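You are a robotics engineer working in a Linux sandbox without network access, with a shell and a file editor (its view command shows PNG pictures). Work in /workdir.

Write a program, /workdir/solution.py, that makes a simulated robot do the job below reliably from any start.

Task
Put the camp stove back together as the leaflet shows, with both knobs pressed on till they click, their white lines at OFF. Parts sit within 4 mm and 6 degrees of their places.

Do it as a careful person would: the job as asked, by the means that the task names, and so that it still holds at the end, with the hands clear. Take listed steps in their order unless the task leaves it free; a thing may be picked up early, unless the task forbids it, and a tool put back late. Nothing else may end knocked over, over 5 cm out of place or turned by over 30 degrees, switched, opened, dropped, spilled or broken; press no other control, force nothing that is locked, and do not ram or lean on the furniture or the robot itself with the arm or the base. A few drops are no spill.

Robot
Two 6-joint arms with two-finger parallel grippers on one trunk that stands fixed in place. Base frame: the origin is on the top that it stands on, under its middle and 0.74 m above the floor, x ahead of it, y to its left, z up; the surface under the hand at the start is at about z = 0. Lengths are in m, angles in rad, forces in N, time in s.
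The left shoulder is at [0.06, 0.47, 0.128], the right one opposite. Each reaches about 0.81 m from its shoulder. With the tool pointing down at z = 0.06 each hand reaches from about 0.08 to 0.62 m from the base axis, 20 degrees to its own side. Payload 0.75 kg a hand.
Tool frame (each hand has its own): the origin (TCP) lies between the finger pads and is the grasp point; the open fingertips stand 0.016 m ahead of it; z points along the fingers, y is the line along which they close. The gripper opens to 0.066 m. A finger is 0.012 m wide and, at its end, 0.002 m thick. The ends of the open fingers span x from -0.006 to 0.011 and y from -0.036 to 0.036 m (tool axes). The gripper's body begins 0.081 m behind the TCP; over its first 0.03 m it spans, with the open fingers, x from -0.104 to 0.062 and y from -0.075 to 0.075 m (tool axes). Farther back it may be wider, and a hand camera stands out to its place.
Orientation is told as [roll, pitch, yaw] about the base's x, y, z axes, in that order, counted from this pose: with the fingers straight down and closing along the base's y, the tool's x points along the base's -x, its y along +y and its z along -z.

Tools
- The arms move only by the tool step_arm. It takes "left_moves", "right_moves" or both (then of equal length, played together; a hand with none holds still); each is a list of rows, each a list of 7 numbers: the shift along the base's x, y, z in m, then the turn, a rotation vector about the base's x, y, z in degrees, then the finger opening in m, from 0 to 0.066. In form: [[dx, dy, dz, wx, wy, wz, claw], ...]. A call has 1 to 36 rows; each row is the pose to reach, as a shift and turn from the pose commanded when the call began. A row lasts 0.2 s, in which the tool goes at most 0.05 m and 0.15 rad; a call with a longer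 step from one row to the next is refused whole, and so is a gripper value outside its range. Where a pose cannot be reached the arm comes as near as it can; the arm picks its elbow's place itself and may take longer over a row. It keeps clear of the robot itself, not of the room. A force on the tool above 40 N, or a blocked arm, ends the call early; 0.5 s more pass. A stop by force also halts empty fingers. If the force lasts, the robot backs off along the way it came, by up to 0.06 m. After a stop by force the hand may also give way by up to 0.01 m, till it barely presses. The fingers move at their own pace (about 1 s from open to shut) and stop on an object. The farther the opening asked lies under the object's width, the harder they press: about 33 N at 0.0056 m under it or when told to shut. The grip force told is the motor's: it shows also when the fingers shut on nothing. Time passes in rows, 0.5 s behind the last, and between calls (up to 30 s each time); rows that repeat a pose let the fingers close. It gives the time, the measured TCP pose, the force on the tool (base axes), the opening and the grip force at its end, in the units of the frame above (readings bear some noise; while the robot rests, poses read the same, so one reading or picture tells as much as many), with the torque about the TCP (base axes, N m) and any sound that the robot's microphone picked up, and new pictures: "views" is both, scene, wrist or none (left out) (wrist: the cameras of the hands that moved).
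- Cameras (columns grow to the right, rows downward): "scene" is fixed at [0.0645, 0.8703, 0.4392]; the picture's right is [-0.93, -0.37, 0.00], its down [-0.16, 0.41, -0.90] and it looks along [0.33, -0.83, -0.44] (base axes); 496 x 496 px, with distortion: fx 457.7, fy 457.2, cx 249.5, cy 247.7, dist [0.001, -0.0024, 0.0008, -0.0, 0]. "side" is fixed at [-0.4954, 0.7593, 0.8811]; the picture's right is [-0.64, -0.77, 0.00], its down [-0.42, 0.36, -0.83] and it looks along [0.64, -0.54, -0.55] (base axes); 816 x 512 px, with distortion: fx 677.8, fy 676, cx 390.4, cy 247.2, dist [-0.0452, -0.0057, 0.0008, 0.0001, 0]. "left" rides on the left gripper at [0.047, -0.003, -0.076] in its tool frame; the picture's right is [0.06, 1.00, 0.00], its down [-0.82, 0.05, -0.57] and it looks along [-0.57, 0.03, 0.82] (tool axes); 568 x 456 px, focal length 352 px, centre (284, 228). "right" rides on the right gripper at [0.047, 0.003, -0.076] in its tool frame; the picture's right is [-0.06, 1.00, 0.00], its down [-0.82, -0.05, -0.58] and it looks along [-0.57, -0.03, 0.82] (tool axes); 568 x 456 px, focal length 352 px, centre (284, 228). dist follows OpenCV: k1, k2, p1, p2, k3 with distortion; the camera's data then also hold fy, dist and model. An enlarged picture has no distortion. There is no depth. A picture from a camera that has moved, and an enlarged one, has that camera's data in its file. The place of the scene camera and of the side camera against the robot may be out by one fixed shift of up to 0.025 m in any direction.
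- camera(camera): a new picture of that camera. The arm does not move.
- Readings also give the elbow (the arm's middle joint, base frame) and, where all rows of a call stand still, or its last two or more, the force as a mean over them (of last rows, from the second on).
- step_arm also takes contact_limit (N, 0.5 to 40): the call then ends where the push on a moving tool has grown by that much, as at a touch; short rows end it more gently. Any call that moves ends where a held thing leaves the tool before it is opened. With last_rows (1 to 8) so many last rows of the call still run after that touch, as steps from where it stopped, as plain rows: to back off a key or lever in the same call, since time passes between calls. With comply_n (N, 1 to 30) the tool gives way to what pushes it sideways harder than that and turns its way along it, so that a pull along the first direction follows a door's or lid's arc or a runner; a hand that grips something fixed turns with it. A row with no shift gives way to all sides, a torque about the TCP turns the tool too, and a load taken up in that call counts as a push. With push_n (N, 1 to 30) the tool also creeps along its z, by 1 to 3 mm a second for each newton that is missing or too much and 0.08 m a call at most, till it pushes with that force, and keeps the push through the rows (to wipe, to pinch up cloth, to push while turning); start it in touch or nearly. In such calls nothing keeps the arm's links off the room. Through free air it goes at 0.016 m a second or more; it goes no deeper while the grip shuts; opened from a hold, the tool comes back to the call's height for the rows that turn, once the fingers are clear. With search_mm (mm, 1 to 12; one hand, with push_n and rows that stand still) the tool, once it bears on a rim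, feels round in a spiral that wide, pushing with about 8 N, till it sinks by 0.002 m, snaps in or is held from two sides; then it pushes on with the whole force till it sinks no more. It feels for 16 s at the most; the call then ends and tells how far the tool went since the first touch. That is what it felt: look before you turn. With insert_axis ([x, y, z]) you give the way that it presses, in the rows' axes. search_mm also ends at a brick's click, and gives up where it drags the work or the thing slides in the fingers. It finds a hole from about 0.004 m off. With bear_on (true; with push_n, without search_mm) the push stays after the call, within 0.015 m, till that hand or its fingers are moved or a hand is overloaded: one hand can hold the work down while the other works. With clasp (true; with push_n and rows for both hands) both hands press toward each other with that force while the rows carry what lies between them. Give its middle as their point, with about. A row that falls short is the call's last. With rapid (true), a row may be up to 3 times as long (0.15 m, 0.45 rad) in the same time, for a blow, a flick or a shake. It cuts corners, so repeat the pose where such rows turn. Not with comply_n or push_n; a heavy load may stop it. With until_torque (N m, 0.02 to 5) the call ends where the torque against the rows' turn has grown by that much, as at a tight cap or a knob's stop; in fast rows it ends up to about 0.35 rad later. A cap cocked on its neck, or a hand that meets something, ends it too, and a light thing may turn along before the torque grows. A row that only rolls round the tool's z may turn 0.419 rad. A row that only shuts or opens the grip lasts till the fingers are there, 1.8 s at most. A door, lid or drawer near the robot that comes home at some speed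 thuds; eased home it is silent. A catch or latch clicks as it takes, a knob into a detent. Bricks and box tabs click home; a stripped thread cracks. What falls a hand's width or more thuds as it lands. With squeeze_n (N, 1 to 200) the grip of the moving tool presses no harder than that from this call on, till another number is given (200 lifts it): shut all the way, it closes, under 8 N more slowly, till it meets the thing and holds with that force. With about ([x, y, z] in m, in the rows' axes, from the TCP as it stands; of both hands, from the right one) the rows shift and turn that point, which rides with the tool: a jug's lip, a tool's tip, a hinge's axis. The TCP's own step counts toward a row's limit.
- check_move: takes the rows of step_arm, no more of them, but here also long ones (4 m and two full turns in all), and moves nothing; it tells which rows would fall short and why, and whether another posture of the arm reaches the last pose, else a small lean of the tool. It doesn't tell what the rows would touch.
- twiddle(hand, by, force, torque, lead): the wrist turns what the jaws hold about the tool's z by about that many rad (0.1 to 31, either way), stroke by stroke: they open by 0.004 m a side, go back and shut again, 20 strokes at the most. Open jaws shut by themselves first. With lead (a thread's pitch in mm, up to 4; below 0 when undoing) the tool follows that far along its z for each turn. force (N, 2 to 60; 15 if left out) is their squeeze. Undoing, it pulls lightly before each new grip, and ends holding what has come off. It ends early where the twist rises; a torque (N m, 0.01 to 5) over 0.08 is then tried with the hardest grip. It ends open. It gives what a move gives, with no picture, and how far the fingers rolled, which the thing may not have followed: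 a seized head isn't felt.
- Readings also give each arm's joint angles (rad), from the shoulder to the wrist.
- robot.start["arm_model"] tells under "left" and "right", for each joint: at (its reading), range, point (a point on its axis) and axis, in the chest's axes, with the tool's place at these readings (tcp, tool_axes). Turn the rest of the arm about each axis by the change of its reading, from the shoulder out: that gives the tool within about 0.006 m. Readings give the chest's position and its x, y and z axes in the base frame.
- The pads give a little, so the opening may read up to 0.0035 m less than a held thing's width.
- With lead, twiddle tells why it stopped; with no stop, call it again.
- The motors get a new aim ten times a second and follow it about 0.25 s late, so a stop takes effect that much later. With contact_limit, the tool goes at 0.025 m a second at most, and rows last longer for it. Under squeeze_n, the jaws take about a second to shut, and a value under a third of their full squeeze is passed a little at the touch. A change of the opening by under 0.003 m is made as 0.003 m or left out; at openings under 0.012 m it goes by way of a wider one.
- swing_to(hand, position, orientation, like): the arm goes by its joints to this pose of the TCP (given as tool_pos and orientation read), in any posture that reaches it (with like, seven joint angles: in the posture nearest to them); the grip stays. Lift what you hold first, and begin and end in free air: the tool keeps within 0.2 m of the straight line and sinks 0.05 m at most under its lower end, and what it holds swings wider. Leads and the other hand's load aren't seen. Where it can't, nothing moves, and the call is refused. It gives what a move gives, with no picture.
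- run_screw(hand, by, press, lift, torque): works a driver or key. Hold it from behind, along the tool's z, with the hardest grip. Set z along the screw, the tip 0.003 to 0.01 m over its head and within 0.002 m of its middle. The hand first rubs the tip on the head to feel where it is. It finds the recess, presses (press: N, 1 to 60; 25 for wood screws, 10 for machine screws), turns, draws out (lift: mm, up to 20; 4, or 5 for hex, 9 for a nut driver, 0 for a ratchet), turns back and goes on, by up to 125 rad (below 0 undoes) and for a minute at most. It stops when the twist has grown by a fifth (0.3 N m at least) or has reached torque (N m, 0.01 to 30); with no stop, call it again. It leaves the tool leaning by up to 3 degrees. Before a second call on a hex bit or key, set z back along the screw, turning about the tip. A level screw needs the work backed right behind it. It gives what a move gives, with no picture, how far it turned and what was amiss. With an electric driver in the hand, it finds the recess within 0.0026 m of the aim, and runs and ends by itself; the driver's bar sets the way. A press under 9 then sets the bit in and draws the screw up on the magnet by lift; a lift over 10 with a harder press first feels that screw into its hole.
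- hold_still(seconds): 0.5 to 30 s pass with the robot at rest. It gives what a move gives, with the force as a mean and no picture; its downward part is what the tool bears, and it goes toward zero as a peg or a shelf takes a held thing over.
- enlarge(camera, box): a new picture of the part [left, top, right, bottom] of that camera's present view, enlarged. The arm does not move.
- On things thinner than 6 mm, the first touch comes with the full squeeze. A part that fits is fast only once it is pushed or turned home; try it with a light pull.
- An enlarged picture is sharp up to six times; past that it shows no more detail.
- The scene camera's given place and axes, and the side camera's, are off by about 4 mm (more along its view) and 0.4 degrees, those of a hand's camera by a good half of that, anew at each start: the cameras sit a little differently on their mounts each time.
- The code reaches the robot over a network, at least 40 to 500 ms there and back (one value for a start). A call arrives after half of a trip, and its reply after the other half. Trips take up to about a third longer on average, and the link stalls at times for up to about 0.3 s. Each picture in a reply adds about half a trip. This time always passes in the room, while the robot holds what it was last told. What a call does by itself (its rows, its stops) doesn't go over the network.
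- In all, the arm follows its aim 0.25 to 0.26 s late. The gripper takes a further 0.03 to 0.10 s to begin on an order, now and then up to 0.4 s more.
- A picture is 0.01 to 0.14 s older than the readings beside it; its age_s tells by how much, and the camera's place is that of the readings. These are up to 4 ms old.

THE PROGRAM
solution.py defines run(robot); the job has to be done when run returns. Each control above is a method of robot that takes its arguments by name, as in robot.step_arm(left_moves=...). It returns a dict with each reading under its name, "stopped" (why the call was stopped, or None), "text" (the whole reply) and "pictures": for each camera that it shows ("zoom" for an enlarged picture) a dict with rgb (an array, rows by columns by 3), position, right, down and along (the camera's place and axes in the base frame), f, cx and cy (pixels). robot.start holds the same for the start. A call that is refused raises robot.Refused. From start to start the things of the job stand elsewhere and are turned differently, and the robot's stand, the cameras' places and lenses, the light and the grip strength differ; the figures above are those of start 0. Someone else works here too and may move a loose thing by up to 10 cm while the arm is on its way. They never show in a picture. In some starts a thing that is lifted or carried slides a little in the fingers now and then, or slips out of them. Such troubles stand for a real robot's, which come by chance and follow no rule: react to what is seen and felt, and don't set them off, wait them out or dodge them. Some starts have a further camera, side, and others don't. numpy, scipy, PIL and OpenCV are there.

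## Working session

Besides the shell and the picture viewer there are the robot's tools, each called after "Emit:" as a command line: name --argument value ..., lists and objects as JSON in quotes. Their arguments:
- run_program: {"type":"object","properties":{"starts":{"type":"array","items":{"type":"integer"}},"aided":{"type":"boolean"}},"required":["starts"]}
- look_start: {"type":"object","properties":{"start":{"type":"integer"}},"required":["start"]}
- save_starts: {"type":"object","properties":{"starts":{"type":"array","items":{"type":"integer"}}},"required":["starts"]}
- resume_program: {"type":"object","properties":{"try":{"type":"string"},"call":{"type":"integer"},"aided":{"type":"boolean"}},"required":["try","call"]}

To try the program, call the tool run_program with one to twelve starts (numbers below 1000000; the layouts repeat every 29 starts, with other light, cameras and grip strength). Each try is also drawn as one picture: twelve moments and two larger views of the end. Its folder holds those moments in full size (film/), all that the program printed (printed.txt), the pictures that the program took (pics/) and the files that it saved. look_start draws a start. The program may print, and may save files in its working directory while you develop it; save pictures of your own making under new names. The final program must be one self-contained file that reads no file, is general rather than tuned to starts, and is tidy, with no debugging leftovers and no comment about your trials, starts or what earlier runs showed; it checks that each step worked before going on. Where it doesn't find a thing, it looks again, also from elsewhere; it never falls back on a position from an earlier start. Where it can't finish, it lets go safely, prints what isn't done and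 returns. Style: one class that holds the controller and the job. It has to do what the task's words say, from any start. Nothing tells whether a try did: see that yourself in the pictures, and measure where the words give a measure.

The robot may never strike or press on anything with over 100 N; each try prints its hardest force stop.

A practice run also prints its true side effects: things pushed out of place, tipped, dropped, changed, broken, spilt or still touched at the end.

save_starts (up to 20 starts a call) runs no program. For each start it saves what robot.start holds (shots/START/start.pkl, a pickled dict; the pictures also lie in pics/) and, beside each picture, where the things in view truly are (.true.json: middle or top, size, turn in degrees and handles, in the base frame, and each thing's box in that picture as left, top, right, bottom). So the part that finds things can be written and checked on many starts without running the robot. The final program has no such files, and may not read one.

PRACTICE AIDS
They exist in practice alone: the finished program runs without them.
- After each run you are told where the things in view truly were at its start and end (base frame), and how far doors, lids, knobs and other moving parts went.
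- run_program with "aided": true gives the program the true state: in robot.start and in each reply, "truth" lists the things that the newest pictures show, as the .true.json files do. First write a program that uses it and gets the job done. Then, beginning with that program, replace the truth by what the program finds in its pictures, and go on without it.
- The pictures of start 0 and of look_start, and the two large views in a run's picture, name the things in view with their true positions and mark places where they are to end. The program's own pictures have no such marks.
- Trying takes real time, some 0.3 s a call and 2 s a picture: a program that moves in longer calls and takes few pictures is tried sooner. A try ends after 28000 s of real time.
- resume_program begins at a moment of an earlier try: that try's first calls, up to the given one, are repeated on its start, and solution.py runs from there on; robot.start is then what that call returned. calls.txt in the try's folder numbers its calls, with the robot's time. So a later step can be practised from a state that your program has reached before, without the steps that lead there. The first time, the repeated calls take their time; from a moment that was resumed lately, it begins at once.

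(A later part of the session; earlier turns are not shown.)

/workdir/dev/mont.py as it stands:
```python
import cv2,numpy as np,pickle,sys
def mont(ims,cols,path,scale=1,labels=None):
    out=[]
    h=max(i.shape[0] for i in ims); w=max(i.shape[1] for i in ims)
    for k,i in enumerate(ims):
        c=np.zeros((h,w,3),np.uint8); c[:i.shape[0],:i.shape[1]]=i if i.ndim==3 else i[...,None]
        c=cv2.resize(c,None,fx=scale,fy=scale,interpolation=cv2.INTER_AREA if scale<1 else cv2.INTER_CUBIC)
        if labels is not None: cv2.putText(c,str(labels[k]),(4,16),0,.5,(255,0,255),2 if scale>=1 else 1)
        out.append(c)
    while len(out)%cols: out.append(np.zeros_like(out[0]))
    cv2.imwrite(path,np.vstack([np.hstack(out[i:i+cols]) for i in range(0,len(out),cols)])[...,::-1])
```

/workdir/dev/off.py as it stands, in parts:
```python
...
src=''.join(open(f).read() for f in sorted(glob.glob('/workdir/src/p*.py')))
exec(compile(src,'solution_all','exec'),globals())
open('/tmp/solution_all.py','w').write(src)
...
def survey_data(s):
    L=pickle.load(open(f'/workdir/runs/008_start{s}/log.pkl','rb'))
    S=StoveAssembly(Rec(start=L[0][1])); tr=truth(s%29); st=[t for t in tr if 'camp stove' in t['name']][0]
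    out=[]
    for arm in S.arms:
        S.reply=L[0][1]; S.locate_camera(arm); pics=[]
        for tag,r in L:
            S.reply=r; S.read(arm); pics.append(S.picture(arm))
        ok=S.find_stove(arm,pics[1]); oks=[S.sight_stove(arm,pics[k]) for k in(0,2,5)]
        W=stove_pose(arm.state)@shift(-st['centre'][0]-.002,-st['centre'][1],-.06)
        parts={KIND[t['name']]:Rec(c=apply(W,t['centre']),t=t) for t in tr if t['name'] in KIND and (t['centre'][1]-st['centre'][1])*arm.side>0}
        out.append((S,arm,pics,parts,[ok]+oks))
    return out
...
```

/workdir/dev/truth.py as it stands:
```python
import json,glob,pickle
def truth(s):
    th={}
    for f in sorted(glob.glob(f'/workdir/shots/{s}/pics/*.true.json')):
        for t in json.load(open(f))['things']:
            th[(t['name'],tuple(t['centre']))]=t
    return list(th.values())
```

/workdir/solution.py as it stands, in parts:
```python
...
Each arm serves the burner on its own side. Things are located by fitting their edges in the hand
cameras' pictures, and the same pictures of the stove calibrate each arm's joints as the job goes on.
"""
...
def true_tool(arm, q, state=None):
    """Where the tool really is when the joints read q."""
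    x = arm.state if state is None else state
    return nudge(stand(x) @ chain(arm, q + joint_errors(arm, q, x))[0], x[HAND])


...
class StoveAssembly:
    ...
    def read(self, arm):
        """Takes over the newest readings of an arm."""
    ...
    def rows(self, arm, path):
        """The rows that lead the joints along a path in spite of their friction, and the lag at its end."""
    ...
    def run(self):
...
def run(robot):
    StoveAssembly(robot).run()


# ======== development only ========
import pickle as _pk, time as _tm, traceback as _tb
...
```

View /workdir/runs/009_start0/film.png

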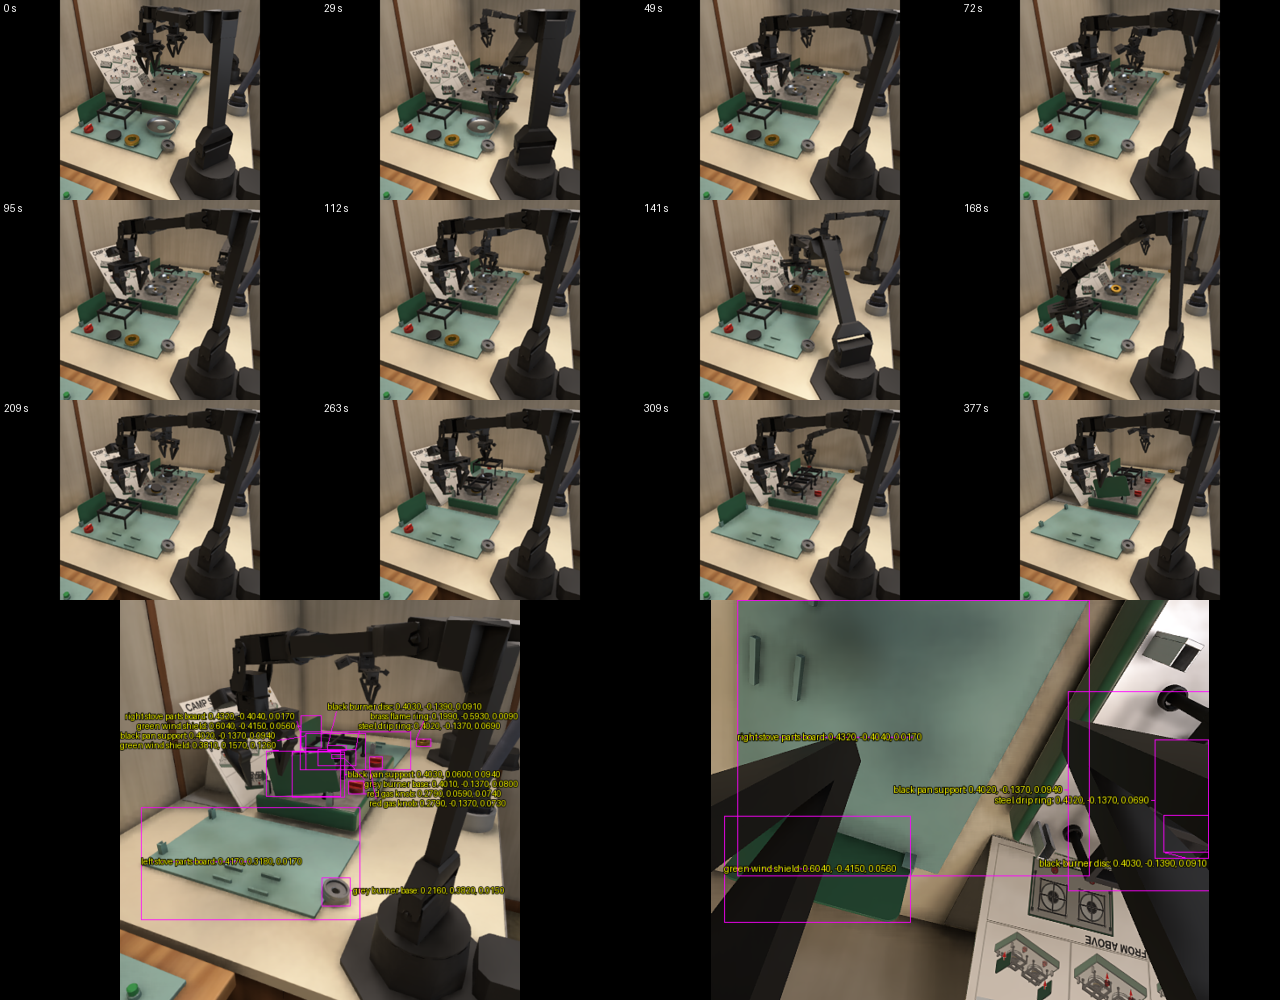

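```bash
cd /workdir; head -60 runs/009_start0/printed.txt | cut -c1-150; grep -h -v "hardest press" runs/009_start*/printed.txt | grep -E "^(left|right|   #|REF)" | cut -c1-220; grep -m3 -B3 "hardest" runs/009_start4/printed.txt | cut -c1-300
```

```text
#0 t0 find_stove left False [370.   0.   0.]
#0 t0 find_stove right True [381.2 -42.8  54.2]
#1 t2 find_stove left True [378.5 -36.2  30.1]
#1 t2 find_stove right True [381.3 -42.6  -5.1]
#2 t5 find_stove left True [377.9 -42.2   8.2]
#2 t5 find_stove right True [380.9 -41.4  -3.4]
#3 t7 find_stove left True [376.4 -41.5   1.3]
#3 t7 find_stove right True [378.6 -39.5   0.2]
#6 t14 sight_stove left no: sup 0.00 n 0/0
#6 t14 sight_stove right no: sup 0.00 n 0/0
#7 t16 sight_stove left no: sup 0.00 n 0/0
#7 t16 sight_stove right no: sup 0.00 n 0/0
#8 t18 sight_stove left no: sup 0.00 n 0/0
#8 t18 search left drip ring [282.  277.5   5.2] tilt 1 head -0
#8 t18 search left burner base [218.2 381.5   2.3] tilt 13 head 4
#8 t18 search left flame ring [345.5 407.2   7.4] tilt 1 head 6
#8 t18 search left burner disc [424.8 406.1  10. ] tilt 5 head 7
#8 t18 search left pan support [476.  273.8   8.4] tilt 1 head -1
#8 t18 search left knob [543.  407.6   6.1] tilt 2 head -88
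#8 t18 search left wind shield [590.5 312.3   5.2] tilt 0 head 89
#8 t18 search right drip ring [ 326.4 -355.     7.7] tilt 0 head -6
#8 t18 search right burner base [ 105.4 -303.4    2.7] tilt 4 head 0
#8 t18 search right flame ring [ 232.4 -516.2    3.5] tilt 18 head 2
#8 t18 search right burner disc [ 435.3 -497.1    7.9] tilt 4 head -2
#8 t18 search right pan support [ 496.5 -369.5    6.8] tilt 0 head -3
#8 t18 search right knob [ 533.7 -529.9    6.7] tilt 4 head -15
#8 t18 search right wind shield [ 607.6 -415.     5.2] tilt 1 head 87
#8 t18 plan left drip ring lean 13 pick -45 place 0
#9 t23 refit drip ring True m0.73 [281.5 278.5   8.4] tilt 0 head -2
#9 t23 plan left drip ring lean 13 pick -47 place -60
#11 t26 refit drip ring True m0.47 [281.7 278.8   7.7] tilt 0 head -2
#15 t30 settle [ 0.3 -0.3  0.1]
#16 t31 settle [-0.2  0.9  0.5]
#19 t36 measure_held False m0.21 w4.1 rot[-12.4  -0.1  -0.1] pos[ -1.9  52.4 -34.9]
#19 t36 sight_stove left no: sup 1.00 n 10/10
#20 t37 measure_held False m0.29 w4.1 rot[-12.4  -0.1  -0.1] pos[ -1.9  52.4 -34.9]
#20 t37 sight_stove left no: sup 0.00 n 0/0
#24 t41 settle [ 0.6  0.4 -0. ]
#25 seated rot[ 0.3  0.1 -0.1] pos[-1.1 -0.5  0.7]
#28 placed rot[0.4 0.1 0. ] pos[ 0.5 -0.5 -0.9] 0.52
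#29 t49 plan right drip ring lean 13 pick 9 place -0
#30 t51 refit drip ring True m0.85 [ 327.2 -355.4    7.3] tilt 1 head -1
#30 t51 plan right drip ring lean 13 pick 59 place 45
#32 t55 refit drip ring True m0.80 [ 327.  -355.4    7.1] tilt 0 head -6
#33 t56 settle [0.1 0.1 1.3]
#38 t60 settle [-1.3 -3.1 -1.8]
#41 t66 measure_held False m0.30 w2.9 rot[12.5 -1.   0. ] pos[  1.8 -53.6 -33.7]
#42 t67 measure_held False m0.19 w2.9 rot[12.5 -1.   0. ] pos[  1.8 -53.6 -33.7]
#42 t67 settle [-0.3 -0.3 -1.2]
#43 seated rot[ 0.1 -0.1 -0.3] pos[ 0.  -0.2 -0.4]
#46 placed rot[-0.4 -0.  -0. ] pos[ 0.3 -0.5 -1.1] 0.65
#47 t74 plan left burner base lean 0 pick -26 place -60
#48 t76 refit burner base True m0.73 [218.6 382.1   5.1] tilt 14 head 11
#48 t76 plan left burner base lean 0 pick -19 place -60
#49 t78 refit burner base True m0.70 [218.7 381.8   5.6] tilt 15 head 19
#53 t81 settle [ 0.5  0.5 -1.5]
   #54 step_arm None {'left hand out of reach, approached as far as the arm can': "row 2 (row 2: the arm would meet the robot's body; short by 0.003 m
left burner base the arm fell short
#57 t87 plan right burner base lean 0 pick 75 place 60
#58 t89 refit burner base True m0.78 [ 105.2 -303.9   -1.9] tilt 1 head -7
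   #54 step_arm None {'left hand out of reach, approached as far as the arm can': "row 2 (row 2: the arm would meet the robot's body; short by 0.003 m and 0.0 rad)"}
left burner base the arm fell short
right flame ring it is not where it was
   #242 step_arm None {'heard': 'snap'}
right wind shield it is not where it was
left knob it is not where it was
   #239 step_arm None {'heard': 'snap'}
   #257 step_arm None {'left hand out of reach, approached as far as the arm can': 'row 7 (row 7: joint 5 at its end (1 is at the shoulder); short by 0.009 m and 0.0 rad)'}
left wind shield the arm fell short
   #258 step_arm None {'heard': 'thud'}
right wind shield it is not where it was
right burner base stopped in row 7 (right hand): the arm was blocked (upper arm on something outside); the commanded pose is now the measured one
right flame ring stopped in row 1 (right hand): the held thing left the tool; the commanded pose is now the measured one
right pan support stopped in row 4 (right hand): the held thing left the tool; the commanded pose is now the measured one
left wind shield it is not where it was
right wind shield it is not where it was
   #71 step_arm None {'right hand out of reach, approached as far as the arm can': "row 9 (row 9: the arm would meet the robot's body; short by 0.017 m and 0.035 rad)"}
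right burner base the arm fell short
left knob it is not where it was
   #233 step_arm None {'heard': 'snap'}
left wind shield it is not where it was
#69 seated rot[-0.1 -0.4  0.3] pos[-0.6 -0.3  3.1]
#72 placed rot[ 0.5  0.3 -0.1] pos[-0.4 -0.1 -1.7] 0.71
#73 t117 plan right burner base lean 0 pick 15 place 60
   #74 step_arm stopped in row 7 (right hand): the arm was blocked (upper arm on something outside); the commanded pose is now the measured one {'the right upper arm leant on something, up to 54 N': '', 'hardest press of base, trunk or arm so far': '52 N', 'stops so far': 1, 'stopped in row 7 (right
right burner base stopped in row 7 (right hand): the arm was blocked (upper arm on something outside); the commanded pose is now the measured one
   #75 step_arm None {'hardest press of base, trunk or arm so far': '52 N', 'stops so far': 1}
   #76 step_arm None {'the right upper arm leant on something, up to 30 N': '', 'hardest press of base, trunk or arm so far': '52 N', 'stops so far': 1}
```

```bash
cd /workdir; cat >> dev/off.py <<'E'
def load(run):
    L=pickle.load(open(f'/workdir/runs/{run}/log.pkl','rb'))
    return L
def dec(r):
    r=dict(r)
    if 'pictures' in r: r['pictures']={c:{**p,'rgb':cv2.imdecode(p['rgb'],1)} for c,p in r['pictures'].items()}
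    return r
class Replay:
    class Refused(Exception): pass
    def __init__(s,L): s.L=L; s.i=0; s.start=dec(L[0][2])
    def __getattr__(s,name):
        def call(**k):
            s.i+=1
            if s.i>=len(s.L) or s.L[s.i][0]!=name: raise StopIteration(s.i)
            if 'refused' in s.L[s.i][2]: raise s.Refused(s.L[s.i][2]['refused'])
            return dec(s.L[s.i][2])
        return call
def replay(run,hooks={},own=True):
    """hooks: method name -> f(S,i,orig,*args)"""
    if own:
        text=open(f'/workdir/runs/{run}/solution.py').read().split('# ======== development only')[0]; G={}; exec(compile(text,run,'exec'),G)
    else: G={}; exec(compile(src,'solution_all','exec'),G)
    G['print']=lambda *a,**k:None
    R=Replay(load(run)); C=G['StoveAssembly']
    for n,h in hooks.items():
        def mk(f,h): return lambda S,*a,**k: h(S,R.i,lambda:f(S,*a,**k),*a,**k)
        setattr(C,n,mk(getattr(C,n),h))
    S=C(R)
    try: S.run()
    except StopIteration as e: print('replay ended at',e)
    return S
E
cat > /tmp/t9.py <<'E'
exec(open('/workdir/dev/off.py').read())
np.set_printoptions(precision=1)
def drive(S,i,f,paths,*a,**k):
    arm,path=paths[0]; q0=arm.q; l0=arm.lag.copy(); lag=S.rows(arm,path)[1]; r=f()
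    if A<=i+1<=B: print(i+1,arm.name[0],len(path),'want',(path[-1]-q0)*1000,'dlag',(lag-l0)*1000,'err',(arm.q-path[-1])*1000,'mm',(true_tool(arm,arm.q)-true_tool(arm,path[-1]))[:3,3]*1000)
    return r
A,B=int(sys.argv[2]),int(sys.argv[3])
replay(sys.argv[1],{'drive':drive})
E
python /tmp/t9.py 009_start0 188 237; cat > /tmp/t10.py <<'E'
exec(open('/workdir/dev/off.py').read())
for run,ids,h in(('009_start4',(73,74,75,76),'right'),('009_start2',(255,256,257),'left'),('009_start0',(53,54),'left'),('009_start7',(70,71),'right')):
    L=load(run)
    for i in ids: r=L[i][2]; print(run,i,r[h+'_joint angles'],r[h+'_tool_pos'],r[h+'_elbow'])
print(load('009_start4')[74][2]['text'][:600])
E
python /tmp/t10.py
```

```text
188 r 1 want [0. 0. 0. 0. 0. 0.] dlag [0. 0. 0. 0. 0. 0.] err [-1.6  0.4  0.1 -0.  -0.4 -1.6] mm [ 0.2 -0.7 -0.2]
189 r 3 want [  1.5 -31.9 -68.1   9.8 100.6 -12.1] dlag [  5.1   0.4 -18.   10.4  10.4 -12. ] err [  4.2  13.9 -12.2   5.7   8.5  -3.9] mm [ 0.7  3.3 -2.9]
190 r 19 want [ 524.9   63.9 -378.5  -16.9  308.4  480.4] dlag [ -6.6   1.7  18.1  -0.6 -10.8  10.4] err [  4.8   6.6   0.1 -18.7  -0.7  11.7] mm [ 1.3 -0.7 -3.2]
191 r 4 want [  -1.8   -3.4  161.6   22.  -167.6  -16.3] dlag [  0.   32.3   0.    0.    0.  -10.4] err [ -3.   -7.8  30.2   4.1 -17.7 -12.1] mm [-2.1 -2.8 -5.2]
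192 r 1 want [  3.3   7.8 -30.3  -5.   18.   11.9] dlag [  6.6   0.  -18.1 -10.4  10.8  10.4] err [ 4.1 -9.3 -6.4 -8.4  7.1 11.3] mm [-0.3  0.1  6.5]
193 r 1 want [ -4.1   9.3   6.4   8.4  -7.1 -11.3] dlag [ -6.6   0.   18.1  10.4 -10.8 -10.4] err [ 1.1 -6.7 -3.9  1.2 -0.1 -1.3] mm [0.  1.1 4.4]
194 r 1 want [-1.1  6.7  3.9 -1.2  0.1  1.3] dlag [  0.    0.    0.  -10.4   0.   10.4] err [-3.3  7.7 -3.7 -1.9  4.2 -1.8] mm [ 1.4 -1.4 -2.7]
195 r 1 want [ 4.5 -5.  -0.7  0.   0.   0. ] dlag [  6.6 -32.3 -18.1   0.    0.    0. ] err [-1.2  4.4 -9.1 -2.8 -1.3 -0.4] mm [2.5 0.8 0.6]
196 r 3 want [  0.   -2.9  43.5   4.7 -37.    2.4] dlag [ 0.   0.  18.1 10.4 -0.7  0. ] err [ 1.5 -9.1  2.1  3.8 -0.7  0.3] mm [-1.3  0.8  3.8]
197 r 1 want [0. 0. 0. 0. 0. 0.] dlag [0. 0. 0. 0. 0. 0.] err [ 2.8 -1.2  9.1  0.3 -4.3  2.6] mm [-1.9  0.2 -2.1]
198 r 2 want [   0.3   -8.8 -119.2    0.   128.1   -0.2] dlag [ 0.  -8.6 -5.9  0.   5.3  0. ] err [-0.   2.5  0.4  5.3  4.1  2.6] mm [-1.3  0.2 -1.4]
199 r 2 want [   0.1   14.3 -157.3    0.   143.     0.3] dlag [ 0.  32.3  0.   0.   0.   4.9] err [ 0.1 -6.4 -0.7 -0.6 -0.9  4.1] mm [-0.1 -0.3  3.3]
200 r 7 want [-366.9 -565.3  829.9   -2.9 -261.5 -757.7] dlag [ -2.3 -32.3  18.1  -1.1 -10.8 -10.4] err [ -3.4  -1.6 -17.9  17.9  23.3 -15.7] mm [-1.5  2.   5.9]
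201 l 11 want [ -463.7   566.9  -352.3   429.4  -201.6 -1736.3] dlag [  0.    0.  -18.1  10.4   0.  -10.4] err [-10.6   8.8  -6.5  27.9  34.5 -17.9] mm [-3.8 -0.9  0.2]
202 l 2 want [  48.1   21.5   49.7  -62.8 -122.1   62.8] dlag [  6.6   0.   18.1 -10.4   0.   10.4] err [ 5.3  0.3  6.8 -2.9 -5.2  5.8] mm [-1.4 -1.9 -2.2]
203 l 1 want [  3.8  -5.2  -4.7 -17.8  -0.4  13.8] dlag [  0.  -32.3 -18.1   0.    0.    0. ] err [  0.    4.5 -10.   -0.7   0.3  -3.1] mm [2.6 0.2 0.6]
204 l 1 want [ 0.3 -4.4  9.6  0.   0.   0. ] dlag [ 0.   0.  18.1  0.   0.   0. ] err [-0.5 -1.3  8.8 -2.2 -0.8 -1.3] mm [-2.5  0.6 -2. ]
205 l 1 want [ 1.3  6.5 -9.9  0.   0.   0. ] dlag [  0.   32.3 -18.1   0.    0.    0. ] err [ 1.3 -6.  -0.7 -3.1  1.9  2.9] mm [ 0.1 -0.1  2.9]
206 l 2 want [ 10.5  27.8  23.4  13.5 -50.9  -4.4] dlag [  0.    0.   18.1  10.4   0.  -10.4] err [ -2.5  -6.   12.   10.3  -3.2 -10.4] mm [-2.2 -0.5  0.1]
207 l 1 want [  2.5   6.  -12.  -10.3   3.2  10.4] dlag [  0.    0.  -18.1 -10.4  10.8  10.4] err [ 2.3  3.2 -7.9 -9.2  9.   7.6] mm [0.1 0.2 0.2]
208 l 1 want [-2.3 -3.2  7.9  9.2 -9.  -7.6] dlag [ -6.6 -32.3  18.1  10.4 -10.8 -10.4] err [-4.7  3.1 -3.1  7.2  0.6 -1.7] mm [ 1.1  1.  -0.2]
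209 l 1 want [ 4.7 -3.1  3.1 -7.2 -0.6  1.7] dlag [  6.6   0.    0.  -10.4   0.   10.4] err [ 0.9  0.3  1.3 -6.5 -7.8  7.1] mm [ 0.9  0.9 -0.9]
210 l 1 want [-0.9 -0.3 -1.3  6.5  7.8 -7.1] dlag [ -6.6   0.  -18.1  10.4  10.8 -10.4] err [-0.2 -0.9  1.7  6.3 -0.2 -7.7] mm [-0.2 -1.   0.3]
211 l 1 want [0. 0. 0. 0. 0. 0.] dlag [0. 0. 0. 0. 0. 0.] err [-0.9  0.8 -6.1  2.5  4.5 -0.3] mm [ 1.1 -0.1  1.5]
212 l 2 want [  1.1 -41.6 -38.5 -20.9  75.3  39.2] dlag [ 5.2  0.  -5.2 -8.   4.  10.2] err [ 2.   9.4 -5.3 -1.   2.7 -0.5] mm [ 0.4 -0.8 -3. ]
213 l 23 want [1233.4 -185.9  109.8 -705.5  -23.6 2985. ] dlag [  0.   32.3  18.1   0.  -10.8   0. ] err [  4.8  15.9 -33.2  -3.6  67.3 -15. ] mm [-1.3  3.8  2.5]
214 l 2 want [   1.2  -11.8   82.8  -15.  -134.    42.9] dlag [  0.  -32.3   0.    0.    0.    0. ] err [  1.5   9.2 -13.1  -0.3   8.6  -1.9] mm [ 0.3 -2.  -0.3]
215 l 1 want [  9.6  -6.5  17.5 -29.8  -8.2  29.1] dlag [0. 0. 0. 0. 0. 0.] err [-3.6 -0.9  3.5  4.9 -7.1 -3.9] mm [ 0.6  0.2 -0.9]
216 l 3 want [  3.7  13.6  16.  -11.4 -22.4  18.5] dlag [ 0.  32.3  0.   0.   0.   0. ] err [ 5.6 -6.6 -8.7 -6.8 12.1  0.3] mm [-0.7 -1.2  6. ]
217 l 8 want [0. 0. 0. 0. 0. 0.] dlag [ 0.  -4.9 -8.7  0.  12.1  0. ] err [ -9.    1.3   9.1  -7.8 -25.8  -0.9] mm [ 4.8 -0.3 -2.5]
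218 l 1 want [0. 0. 0. 0. 0. 0.] dlag [ -3.5   0.    0.   -3.6 -14.4  -0.7] err [ -4.9  20.8   0.9  -8.1 -23.8  12.1] mm [ 3.6 -2.5 -9. ]
219 l 2 want [ 34.7 -58.9 -39.2  17.3 102.8 -12.9] dlag [ -4.9 -10.2  -8.   -8.1 -23.8   1.1] err [-16.7  33.7  11.8 -10.1 -41.7   9.3] mm [  8.7  -1.  -17.8]
220 l 2 want [ -0.1 -36.6 -83.5  20.7 109.4 -53.6] dlag [0. 0. 0. 0. 0. 0.] err [ 0.6  1.5 -6.6  4.4  6.4 -9.3] mm [-0.7 -0.6  1. ]
221 l 10 want [ -864.5  -379.6   277.    410.3   226.2 -1356.9] dlag [-6.1  0.  18.1  0.   0.   0. ] err [-12.7   5.  -23.9  27.8  27.5  -0.5] mm [-0.1 -1.4  5.6]
222 r 8 want [-508.4  507.2 -303.7  -16.7 -269.9  151.3] dlag [  0.   32.3 -18.1   0.    0.   10.4] err [ -1.5   0.1  22.7  -4.7 -18.4   4.1] mm [-3.  -1.2 -6.6]
223 r 1 want [-10.1  80.1 -31.2  25.   -8.  -13.4] dlag [  0.    0.    0.   10.4   0.  -10.4] err [ -1.4  -1.6 -10.2   7.4   3.7  -0.7] mm [2.6 0.3 3.7]
224 r 1 want [ 11.5   9.1  -9.9 -27.4  32.3  35.7] dlag [  6.6   0.    0.  -10.4  10.8  10.4] err [ 1.1  2.5 -4.3 -5.2 10.9  0. ] mm [-1.1 -0.3  0.1]
225 r 1 want [ -1.1  -2.5   4.3   5.2 -10.9   0. ] dlag [ -6.6 -32.3  18.1  10.4 -10.8   0. ] err [ 0.3  4.6 -0.6  6.5  4.1  0.2] mm [-0.8  1.5 -2. ]
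226 r 1 want [-0.3 -4.6  0.6 -6.5 -4.1 -0.2] dlag [  0.    0.    0.  -10.4   0.    0. ] err [-0.5  2.1  9.  -3.4 -8.3  2.2] mm [-1.3 -0.7 -3.5]
227 r 1 want [ 1.9  3.5 -4.9  0.   0.   0. ] dlag [  6.1  32.3 -18.1   0.    0.    0. ] err [ 1.8 -2.3 -0.5 -2.8 -3.7  1.5] mm [1.1 0.2 1.2]
228 r 2 want [ -3.2  23.3  26.8   6.2 -45.1  -3.7] dlag [-6.6  0.  18.1 10.4  0.  -6.6] err [  1.1 -11.3   7.    4.4   1.5   1.1] mm [-1.4  1.5  3.4]
229 r 1 want [-2.9 11.9 -8.1  0.   0.   0. ] dlag [  0.    0.  -18.1   0.    0.    0. ] err [ 2.   2.2 -5.3  3.2 -0.8 -3.2] mm [1.8 1.3 0.4]
230 r 1 want [-3.4 -2.5  5.9  0.   0.   0. ] dlag [  0.  -32.3  18.1   0.    0.    0. ] err [-2.   1.9 -1.4  4.6 -2.2 -1.2] mm [ 0.7 -0.2 -0.5]
231 r 1 want [  5.2  -2.2   1.9 -12.2   1.5   3.3] dlag [  6.6   0.    0.  -10.4  10.8   9.2] err [ 0.3  0.4  5.7 -5.1  6.   2. ] mm [-3.1 -0.4 -1.7]
232 r 1 want [-0.3 -0.4 -5.7  5.1 -6.  -2. ] dlag [  0.    0.  -18.1  10.4 -10.8 -10.4] err [  1.3  -0.7 -13.5   3.   -4.2  -7.4] mm [5.3 0.5 4.1]
233 r 1 want [0. 0. 0. 0. 0. 0.] dlag [0. 0. 0. 0. 0. 0.] err [ 0.   0.5 -1.5 -0.3 -3.   0. ] mm [ 1.  -0.2  0.2]
234 r 2 want [ -1.3 -39.1 -31.7  -2.7  93.1   7.4] dlag [ -5.3   0.   -0.5 -10.8   7.9  10.5] err [-3.1 11.3  1.2 -4.6  4.3  7.5] mm [-2.2 -2.1 -5.7]
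235 r 21 want [1108.9 -314.4  270.9  -11.6    4.6  805.1] dlag [  6.6  32.3  18.1   0.  -10.8  -0.6] err [  2.8  -5.2  -3.4 -24.9   7.7   1.4] mm [ 2.7 -2.5  3.2]
236 r 2 want [ 16.9  44.7   1.8 -23.8 -12.1 -47.6] dlag [  0.    0.    0.    0.    0.  -10.4] err [-1.3  1.2 -3.8  5.7  8.9 -3.4] mm [-0.8 -0.3  0.6]
237 r 1 want [-34.3 -17.8  31.1  56.7 -43.5  29.3] dlag [ -6.6 -32.3   0.   10.4   0.   10.4] err [ 7.7  6.8 -3.6 -6.8  1.9 17.4] mm [-1.2  1.5 -1.7]
009_start4 73 [0.389, -0.122, 0.0, 1.777, -0.037, 1.494, 0.037] [0.3588, -0.3549, 0.2082] [0.081, -0.4609, 0.4329]
009_start4 74 [0.492, -0.517, 0.0, 2.429, -0.122, 1.155, 0.269] [0.2482, -0.3945, 0.12] [-0.025, -0.5159, 0.4179]
009_start4 75 [0.492, -0.517, 0.0, 2.426, -0.122, 1.157, 0.267] [0.2486, -0.3942, 0.1207] [-0.025, -0.5159, 0.4179]
009_start4 76 [0.492, -0.52, 0.0, 2.185, -0.117, 1.442, 0.243] [0.2547, -0.3918, 0.1913] [-0.026, -0.516, 0.4178]
009_start2 255 [0.175, 0.749, 0.0, 0.894, 0.244, 1.482, -1.302] [0.5946, 0.3266, 0.0918] [0.304, 0.4268, 0.307]
009_start2 256 [0.175, 0.756, 0.0, 0.777, 0.25, 1.588, -1.276] [0.5958, 0.3256, 0.1229] [0.3052, 0.4271, 0.3052]
009_start2 257 [0.148, 0.634, 0.0, 0.26, 0.312, 2.173, -1.086] [0.5168, 0.3501, 0.3293] [0.2829, 0.4361, 0.3348]
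009_start0 53 [0.749, -0.56, 0.0, 2.751, -0.271, 0.782, 0.766] [0.2115, 0.3803, 0.0474] [-0.0198, 0.5442, 0.4141]
009_start0 54 [0.742, -0.506, 0.0, 2.787, -0.302, 0.682, 0.801] [0.2129, 0.3809, 0.0313] [-0.0091, 0.5331, 0.419]
009_start7 70 [0.353, -0.091, 0.0, 1.768, 0.133, 1.428, 0.042] [0.3681, -0.3287, 0.2022] [0.0899, -0.4591, 0.4321]
009_start7 71 [1.339, -0.407, 0.0, 2.403, 0.051, 1.066, 0.419] [0.1032, -0.2491, 0.1042] [0.0449, -0.5321, 0.4268]
time_s: 119.4
left_tool_pos: [0.3674, 0.3484, 0.2069]
left_orientation: [0.033, -0.023, -0.33]
left_contact_force: [0.3, 0.5, -0.5]
left_moment: [-0.04, -0.14, -0.01]
left_gripper_width: 0.066
left_gripper_force: 0.2
left_joint angles: [0.398, -0.105, 0.0, 1.763, -0.035, 1.464, 0.072]
left_elbow: [0.086, 0.459, 0.4331]
right_tool_pos: [0.2482, -0.3945, 0.12]
right_orientation: [-0.092, -0.102, 0.274]
right_contact_force: [-3.5, -1.1, -4.2]
right_moment: [0.18, -0.15, 0.01]
right_gripper_width: 0.0656
right_gripper_force: 0.1
right_joint angles: [0.492, -0.517, 0.0, 2.429, -0.122, 1.155, 0.269]
```

```bash
cd /workdir && ls && wc -l src/*.py dev/*.py && cat src/p1.py
```

```text
__pycache__
dev
pics
runs
shots
solution.py
src
start0
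  276 src/p1.py
  175 src/p2.py
  157 src/p3.py
  519 src/p4.py
   28 dev/base.py
   51 dev/dbg.py
   31 dev/dv.py
   35 dev/edge.py
   27 dev/kin.py
   11 dev/mont.py
   62 dev/off.py
   42 dev/shapefit.py
   67 dev/stove_geo.py
    7 dev/truth.py
  225 dev/vis.py
 1713 total
"""Puts a two-burner camp stove back together, step by step as its leaflet shows.

Each arm serves the burner on its own side. Things are located by fitting their edges in the hand
cameras' pictures, and the same pictures of the stove calibrate each arm's joints as the job goes on.
"""
from types import SimpleNamespace as Rec

import cv2
import numpy as np
from numpy.linalg import inv, norm
from scipy.optimize import least_squares
from scipy.spatial import ConvexHull
from scipy.spatial.transform import Rotation

MM, DEG = 0.001, np.pi / 180


# ---------------------------------------------------------------- poses

def pose(rot=None, pos=(0, 0, 0)):
    T = np.eye(4)
    if rot is not None:
        T[:3, :3] = rot
    T[:3, 3] = pos
    return T


def turn(vector):
    return cv2.Rodrigues(np.asarray(vector, float))[0]


def turn_vector(rot):
    return Rotation.from_matrix(rot).as_rotvec()


def shift(x=0.0, y=0.0, z=0.0):
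    return pose(None, (x, y, z))


def spin(x=0.0, y=0.0, z=0.0):
    return pose(turn((x, y, z)))


def apply(T, points):
    return np.asarray(points) @ T[:3, :3].T + T[:3, 3]


def unit(v):
    return v / np.maximum(norm(v, axis=-1, keepdims=True), 1e-12)


def nudge(T, x):
    """T moved by x: a turn about its own origin and a shift, both in its own axes."""
    return T @ pose(turn(x[:3]), x[3:])


def gap(A, B):
    """The x for which nudge(A, x) is B."""
    D = inv(A) @ B
    return np.r_[turn_vector(D[:3, :3]), D[:3, 3]]


def tilt(T):
    return np.arccos(np.clip(T[2, 2], -1, 1))


def heading(T):
    return np.arctan2(T[1, 0] - T[0, 1], T[0, 0] + T[1, 1])


DOWN = spin(y=np.pi)


# ---------------------------------------------------------------- solids

def lathe(profile, at=(0, 0), cue=None, inner=True):
    """A solid of revolution about z from its (radius, height) outline in mm.

    cue tells what sets its outline off from the background; with inner, its other edges show as well."""
    profile, at = np.array(profile, float) * MM, np.array([*at, 0.0]) * MM
    around = np.linspace(0, 2 * np.pi, 20, endpoint=False)
    corners = np.array([(r * np.cos(a), r * np.sin(a), z) for r, z in profile for a in around]) + at
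    return Rec(profile=profile, at=at, corners=corners, cue=cue, inner=inner)


def hull(corners, cue=None, inner=True):
    """A convex solid from its corners in mm."""
    h = ConvexHull(np.array(corners, float) * MM)
    creases = [np.intersect1d(h.simplices[i], h.simplices[j]) for i, row in enumerate(h.neighbors) for j in row
               if i < j and h.equations[i, :3] @ h.equations[j, :3] < 0.99]
    return Rec(profile=None, corners=h.points, planes=np.unique(h.equations.round(9), axis=0),
               creases=h.points[np.array(creases)], cue=cue, inner=inner)


def block(xs, ys, zs, cue=None, inner=True):
    return hull([(x, y, z) for x in xs for y in ys for z in zs], cue, inner)


def first_hit(shape, eye, rays):
    """How far along each unit ray from eye a list of solids begins (inf where it is missed)."""
    near = np.full(len(rays), np.inf)
    rays = np.where(abs(rays) < 1e-9, 1e-9, rays)
    for s in shape:
        if s.profile is None:
            rate = s.planes[:, :3] @ rays.T + 1e-12
            t = -(s.planes[:, :3] @ eye + s.planes[:, 3])[:, None] / rate
            enter, leave = np.where(rate < 0, t, -np.inf).max(0), np.where(rate > 0, t, np.inf).min(0)
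            near = np.where((enter < leave) & (enter > 0), np.minimum(near, enter), near)
            continue
        o = eye - s.at
        r, z = s.profile.T[..., None]
        mid = np.array([0, 0, (z.min() + z.max()) / 2]) - o
        k = np.flatnonzero(mid @ mid - (rays @ mid) ** 2 < r.max() ** 2 + np.ptp(z) ** 2 / 4)
        d, dr = rays[k], r[1:] - r[:-1]
        t0, t1 = (z[:-1] - o[2]) / d[:, 2], (z[1:] - z[:-1]) / d[:, 2]
        dd, od = (d[:, :2] ** 2).sum(1), d[:, :2] @ o[:2]
        qa = dd * t1 ** 2 - dr ** 2
        qb = t1 * (od + t0 * dd) - r[:-1] * dr
        qc = o[:2] @ o[:2] + 2 * t0 * od + t0 ** 2 * dd - r[:-1] ** 2
        with np.errstate(invalid='ignore', divide='ignore'):
            root = np.sqrt(qb ** 2 - qa * qc)
            for u in ((-qb - root) / qa, (-qb + root) / qa):
                t = t0 + u * t1
                near[k] = np.minimum(near[k], np.where((u >= 0) & (u <= 1) & (t > 0), t, np.inf).min(0))
    return near


def segment(a, b, step):
    """Points and tangents along a straight edge."""
    n = max(1, int(norm(b - a) / step))
    return np.c_[a + (np.arange(n)[:, None] + 0.5) / n * (b - a), np.tile(unit(b - a), (n, 1))]


def sharp_edges(s, step):
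    """Points and tangents along the sharp edges of a solid."""
    known = vars(s).setdefault('edges', {})
    if step not in known:
        if s.profile is None:
            known[step] = np.vstack([segment(a, b, step) for a, b in s.creases])
        else:
            known[step] = np.array([(*(s.at + (r * np.cos(a), r * np.sin(a), z)), -np.sin(a), np.cos(a), 0)
                                    for r, z in np.unique(s.profile[s.profile[:, 0] > 0], axis=0)
                                    for a in np.arange(0, 2 * np.pi, min(step / r, 0.4))])
    return known[step]


def flanks(s, eye, step):
    """Points and tangents along the lines where a round solid curves out of sight from eye."""
    lines = []
    if s.profile is not None:
        o = eye - s.at
        for (r0, z0), (r1, z1) in zip(s.profile[:-1], s.profile[1:]):
            if abs(z1 - z0) < 2 * MM:
                continue
            c = (r0 + (r1 - r0) * (o[2] - z0) / (z1 - z0)) / max(norm(o[:2]), 1e-9)
            for a in np.arctan2(o[1], o[0]) + np.arccos(c) * np.array([-1, 1]) if abs(c) < 1 else ():
                way = np.array([np.cos(a), np.sin(a), 0])
                lines.append(segment(s.at + r0 * way + (0, 0, z0), s.at + r1 * way + (0, 0, z1), step))
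    return lines


def visible_edges(pic, shape, T, step):
    """The edge points that show in a picture of a shape whose pose in the camera's frame is T."""
    eye = inv(T)[:3, 3]
    lines = [(i, line) for i, s in enumerate(shape) if s.cue for line in [sharp_edges(s, step), *flanks(s, eye, step)]]
    edges = np.vstack([line for _, line in lines])
    owner = np.concatenate([np.full(len(line), i) for i, line in lines])
    free = unhidden(pic, apply(T, edges[:, :3]))
    P, tangent, owner = edges[free, :3], edges[free, 3:], owner[free]
    across = unit(np.cross(P - eye, tangent))
    beside = np.vstack([P + 0.05 * MM * across, P - 0.05 * MM * across]) - eye
    a, b = first_hit(shape, eye, unit(beside)).reshape(2, -1) - norm(P - eye, axis=1)
    outline = np.maximum(a, b) > 1.5 * MM
    k = (abs(np.minimum(a, b)) < 1.2 * MM) & (outline | np.array([s.inner for s in shape])[owner])
    across *= np.where(a > b, 1, -1)[:, None]
    return Rec(P=P[k], tangent=tangent[k], across=across[k], outline=outline[k], owner=owner[k])


# ---------------------------------------------------------------- fitting shapes to pictures

def project(pic, points):
    """Pixels of points given in the camera's frame."""
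    return points[..., :2] / np.maximum(points[..., 2:], 1e-3) * pic.f + pic.centre


def on_level(pic, cam, pixels, height):
    """Where the lines of sight through pixels meet a level plane."""
    rays = np.c_[(pixels - pic.centre) / pic.f, np.ones(len(pixels))] @ cam[:3, :3].T
    return cam[:3, 3] + rays * (height - cam[2, 3]) / np.minimum(rays[:, 2:], -0.05)


def unhidden(pic, points):
    """Which of the points, given in the camera's frame, fall on a usable part of the picture."""
    u, v = np.clip(project(pic, points), 0, np.array(pic.hidden.shape[::-1]) - 1).round().astype(int).T
    return (pic.hidden[v, u] == 0) & (points[:, 2] > 0.02)


def covered(pic, things, margin=3):
    """The picture with the outlines of things, each a shape and its camera-frame pose, marked as hidden."""
    mask = np.zeros_like(pic.hidden)
    for shape, T in things:
        for s in shape:
            points = apply(T, s.corners)
            points = points[points[:, 2] > 5 * MM]
            if len(points) > 2:
                cv2.fillConvexPoly(mask, cv2.convexHull(project(pic, points).round().astype(np.int32)), 1)
    return Rec(**{**vars(pic), 'hidden': pic.hidden | cv2.dilate(mask, np.ones((2 * margin + 1,) * 2))})


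CUES = {'dark': (-1 / 3, -1 / 3, -1 / 3), 'brass': (0.6, 0.6, -1.2), 'red': (1, -0.5, -0.5),
        'green': (-1.4, 0.6, 0), 'white': (0, 0.5, 0.5)}


def match_edges(pic, shape, T, reach, step):
    """For each visible edge point of a shape, the best edge in the picture within reach pixels, with a weight."""
    e = visible_edges(pic, shape, T, step)
    if not len(e.P):
        return None
    uv = project(pic, apply(T, e.P))
    along = unit(project(pic, apply(T, e.P + 1e-4 * e.tangent)) - uv)
    e.normal = np.c_[along[:, 1], -along[:, 0]]
    e.normal *= np.sign(((project(pic, apply(T, e.P + 1e-4 * e.across)) - uv) * e.normal).sum(1))[:, None]
    s = np.arange(-reach - 1.5, reach + 1.6, 0.5)
    grid = uv[:, None] + s[:, None] * e.normal[:, None]
    strip = sum(cv2.remap(pic.smooth, (grid + k * along[:, None]).astype(np.float32), None, cv2.INTER_LINEAR,
                          borderMode=cv2.BORDER_REPLICATE) for k in (-1, 0, 1)) / 3
    fall = strip[:, :-4] - strip[:, 4:]
    strength = np.sqrt(np.einsum('ijk,ijk->ij', fall, fall) / 3)
    cues = np.array([solid.cue or '' for solid in shape])[e.owner]
    for cue in CUES.keys() & set(cues):
        k = e.outline & (cues == cue)
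        strength[k] = fall[k] @ np.array(CUES[cue], np.float32)
    strength /= strip.mean((1, 2))[:, None] + 15
    a, b, c, s = strength[:, :-2], strength[:, 1:-1], strength[:, 2:], s[3:-3]
    merit = np.where((b >= a) & (b > c) & (b > 0), np.sqrt(abs(b)) * np.exp(-0.5 * (s / reach) ** 2), 0)
    best = np.arange(len(b)), merit.argmax(1)
    a, b, c, found = a[best], b[best], c[best], merit[best] > 0
    e.weight = np.clip((b - 0.02) / 0.12, 0, 1) * found
    e.target = uv + (found * (s[best[1]] + 0.25 * (a - c) / np.minimum(a - 2 * b + c, -1e-6)))[:, None] * e.normal
    return e


def fit_shape(views, shape, T, doubt, reaches=(10, 6, 3, 2), expected=None, step=1.5 * MM):
    """Refines the pose T of a shape on the edges in views, a list of (picture, camera pose).

    doubt is the covariance of the expected pose (T, if none is given), in the terms of nudge. The result tells
    which share of the shape's outline (support) and how many edge points in all (count) were found again."""
    expected, trust = T if expected is None else expected, inv(doubt)
    fit = Rec(T=T, doubt=doubt, support=0.0, count=0.0, total=0, edges=[])
    for reach in reaches:
        found = [(pic, inv(cam), match_edges(pic, shape, inv(cam) @ fit.T, reach, step)) for pic, cam in views]
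        fit.edges = [entry for entry in found if entry[2]]
        if not fit.edges:
            return fit
        for scale in (reach / 2, reach / 3, max(reach / 5, 0.5)):
            H, g = trust, -trust @ gap(expected, fit.T)
            for pic, world, e in fit.edges:
                C = world @ fit.T
                Q = apply(C, e.P)
                e.error = ((e.target - project(pic, Q)) * e.normal).sum(1)
                pull = np.c_[e.normal, -(e.normal * Q[:, :2]).sum(1) / Q[:, 2]] * (pic.f / Q[:, 2:]) @ C[:3, :3]
                J = np.c_[np.cross(e.P, pull), pull]
                w = e.weight / (1 + (e.error / scale) ** 2) ** 2
                H, g = H + J.T @ (J * w[:, None]), g + J.T @ (w * e.error)
            fit.T = nudge(fit.T, np.linalg.solve(H, g))
    good = np.concatenate([e.weight * (abs(e.error) < 1.0) for _, _, e in fit.edges])
    outline = np.concatenate([e.outline for _, _, e in fit.edges])
    fit.doubt, fit.count, fit.total = inv(H), good.sum(), len(good)
    fit.support = good[outline].sum() / max(outline.sum(), 1)
    return fit


def spread(turns, shifts):
    """A covariance for nudge from standard deviations in degrees and mm."""
    return np.diag(np.r_[np.ones(3) * turns * DEG, np.ones(3) * shifts * MM] ** 2)
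```

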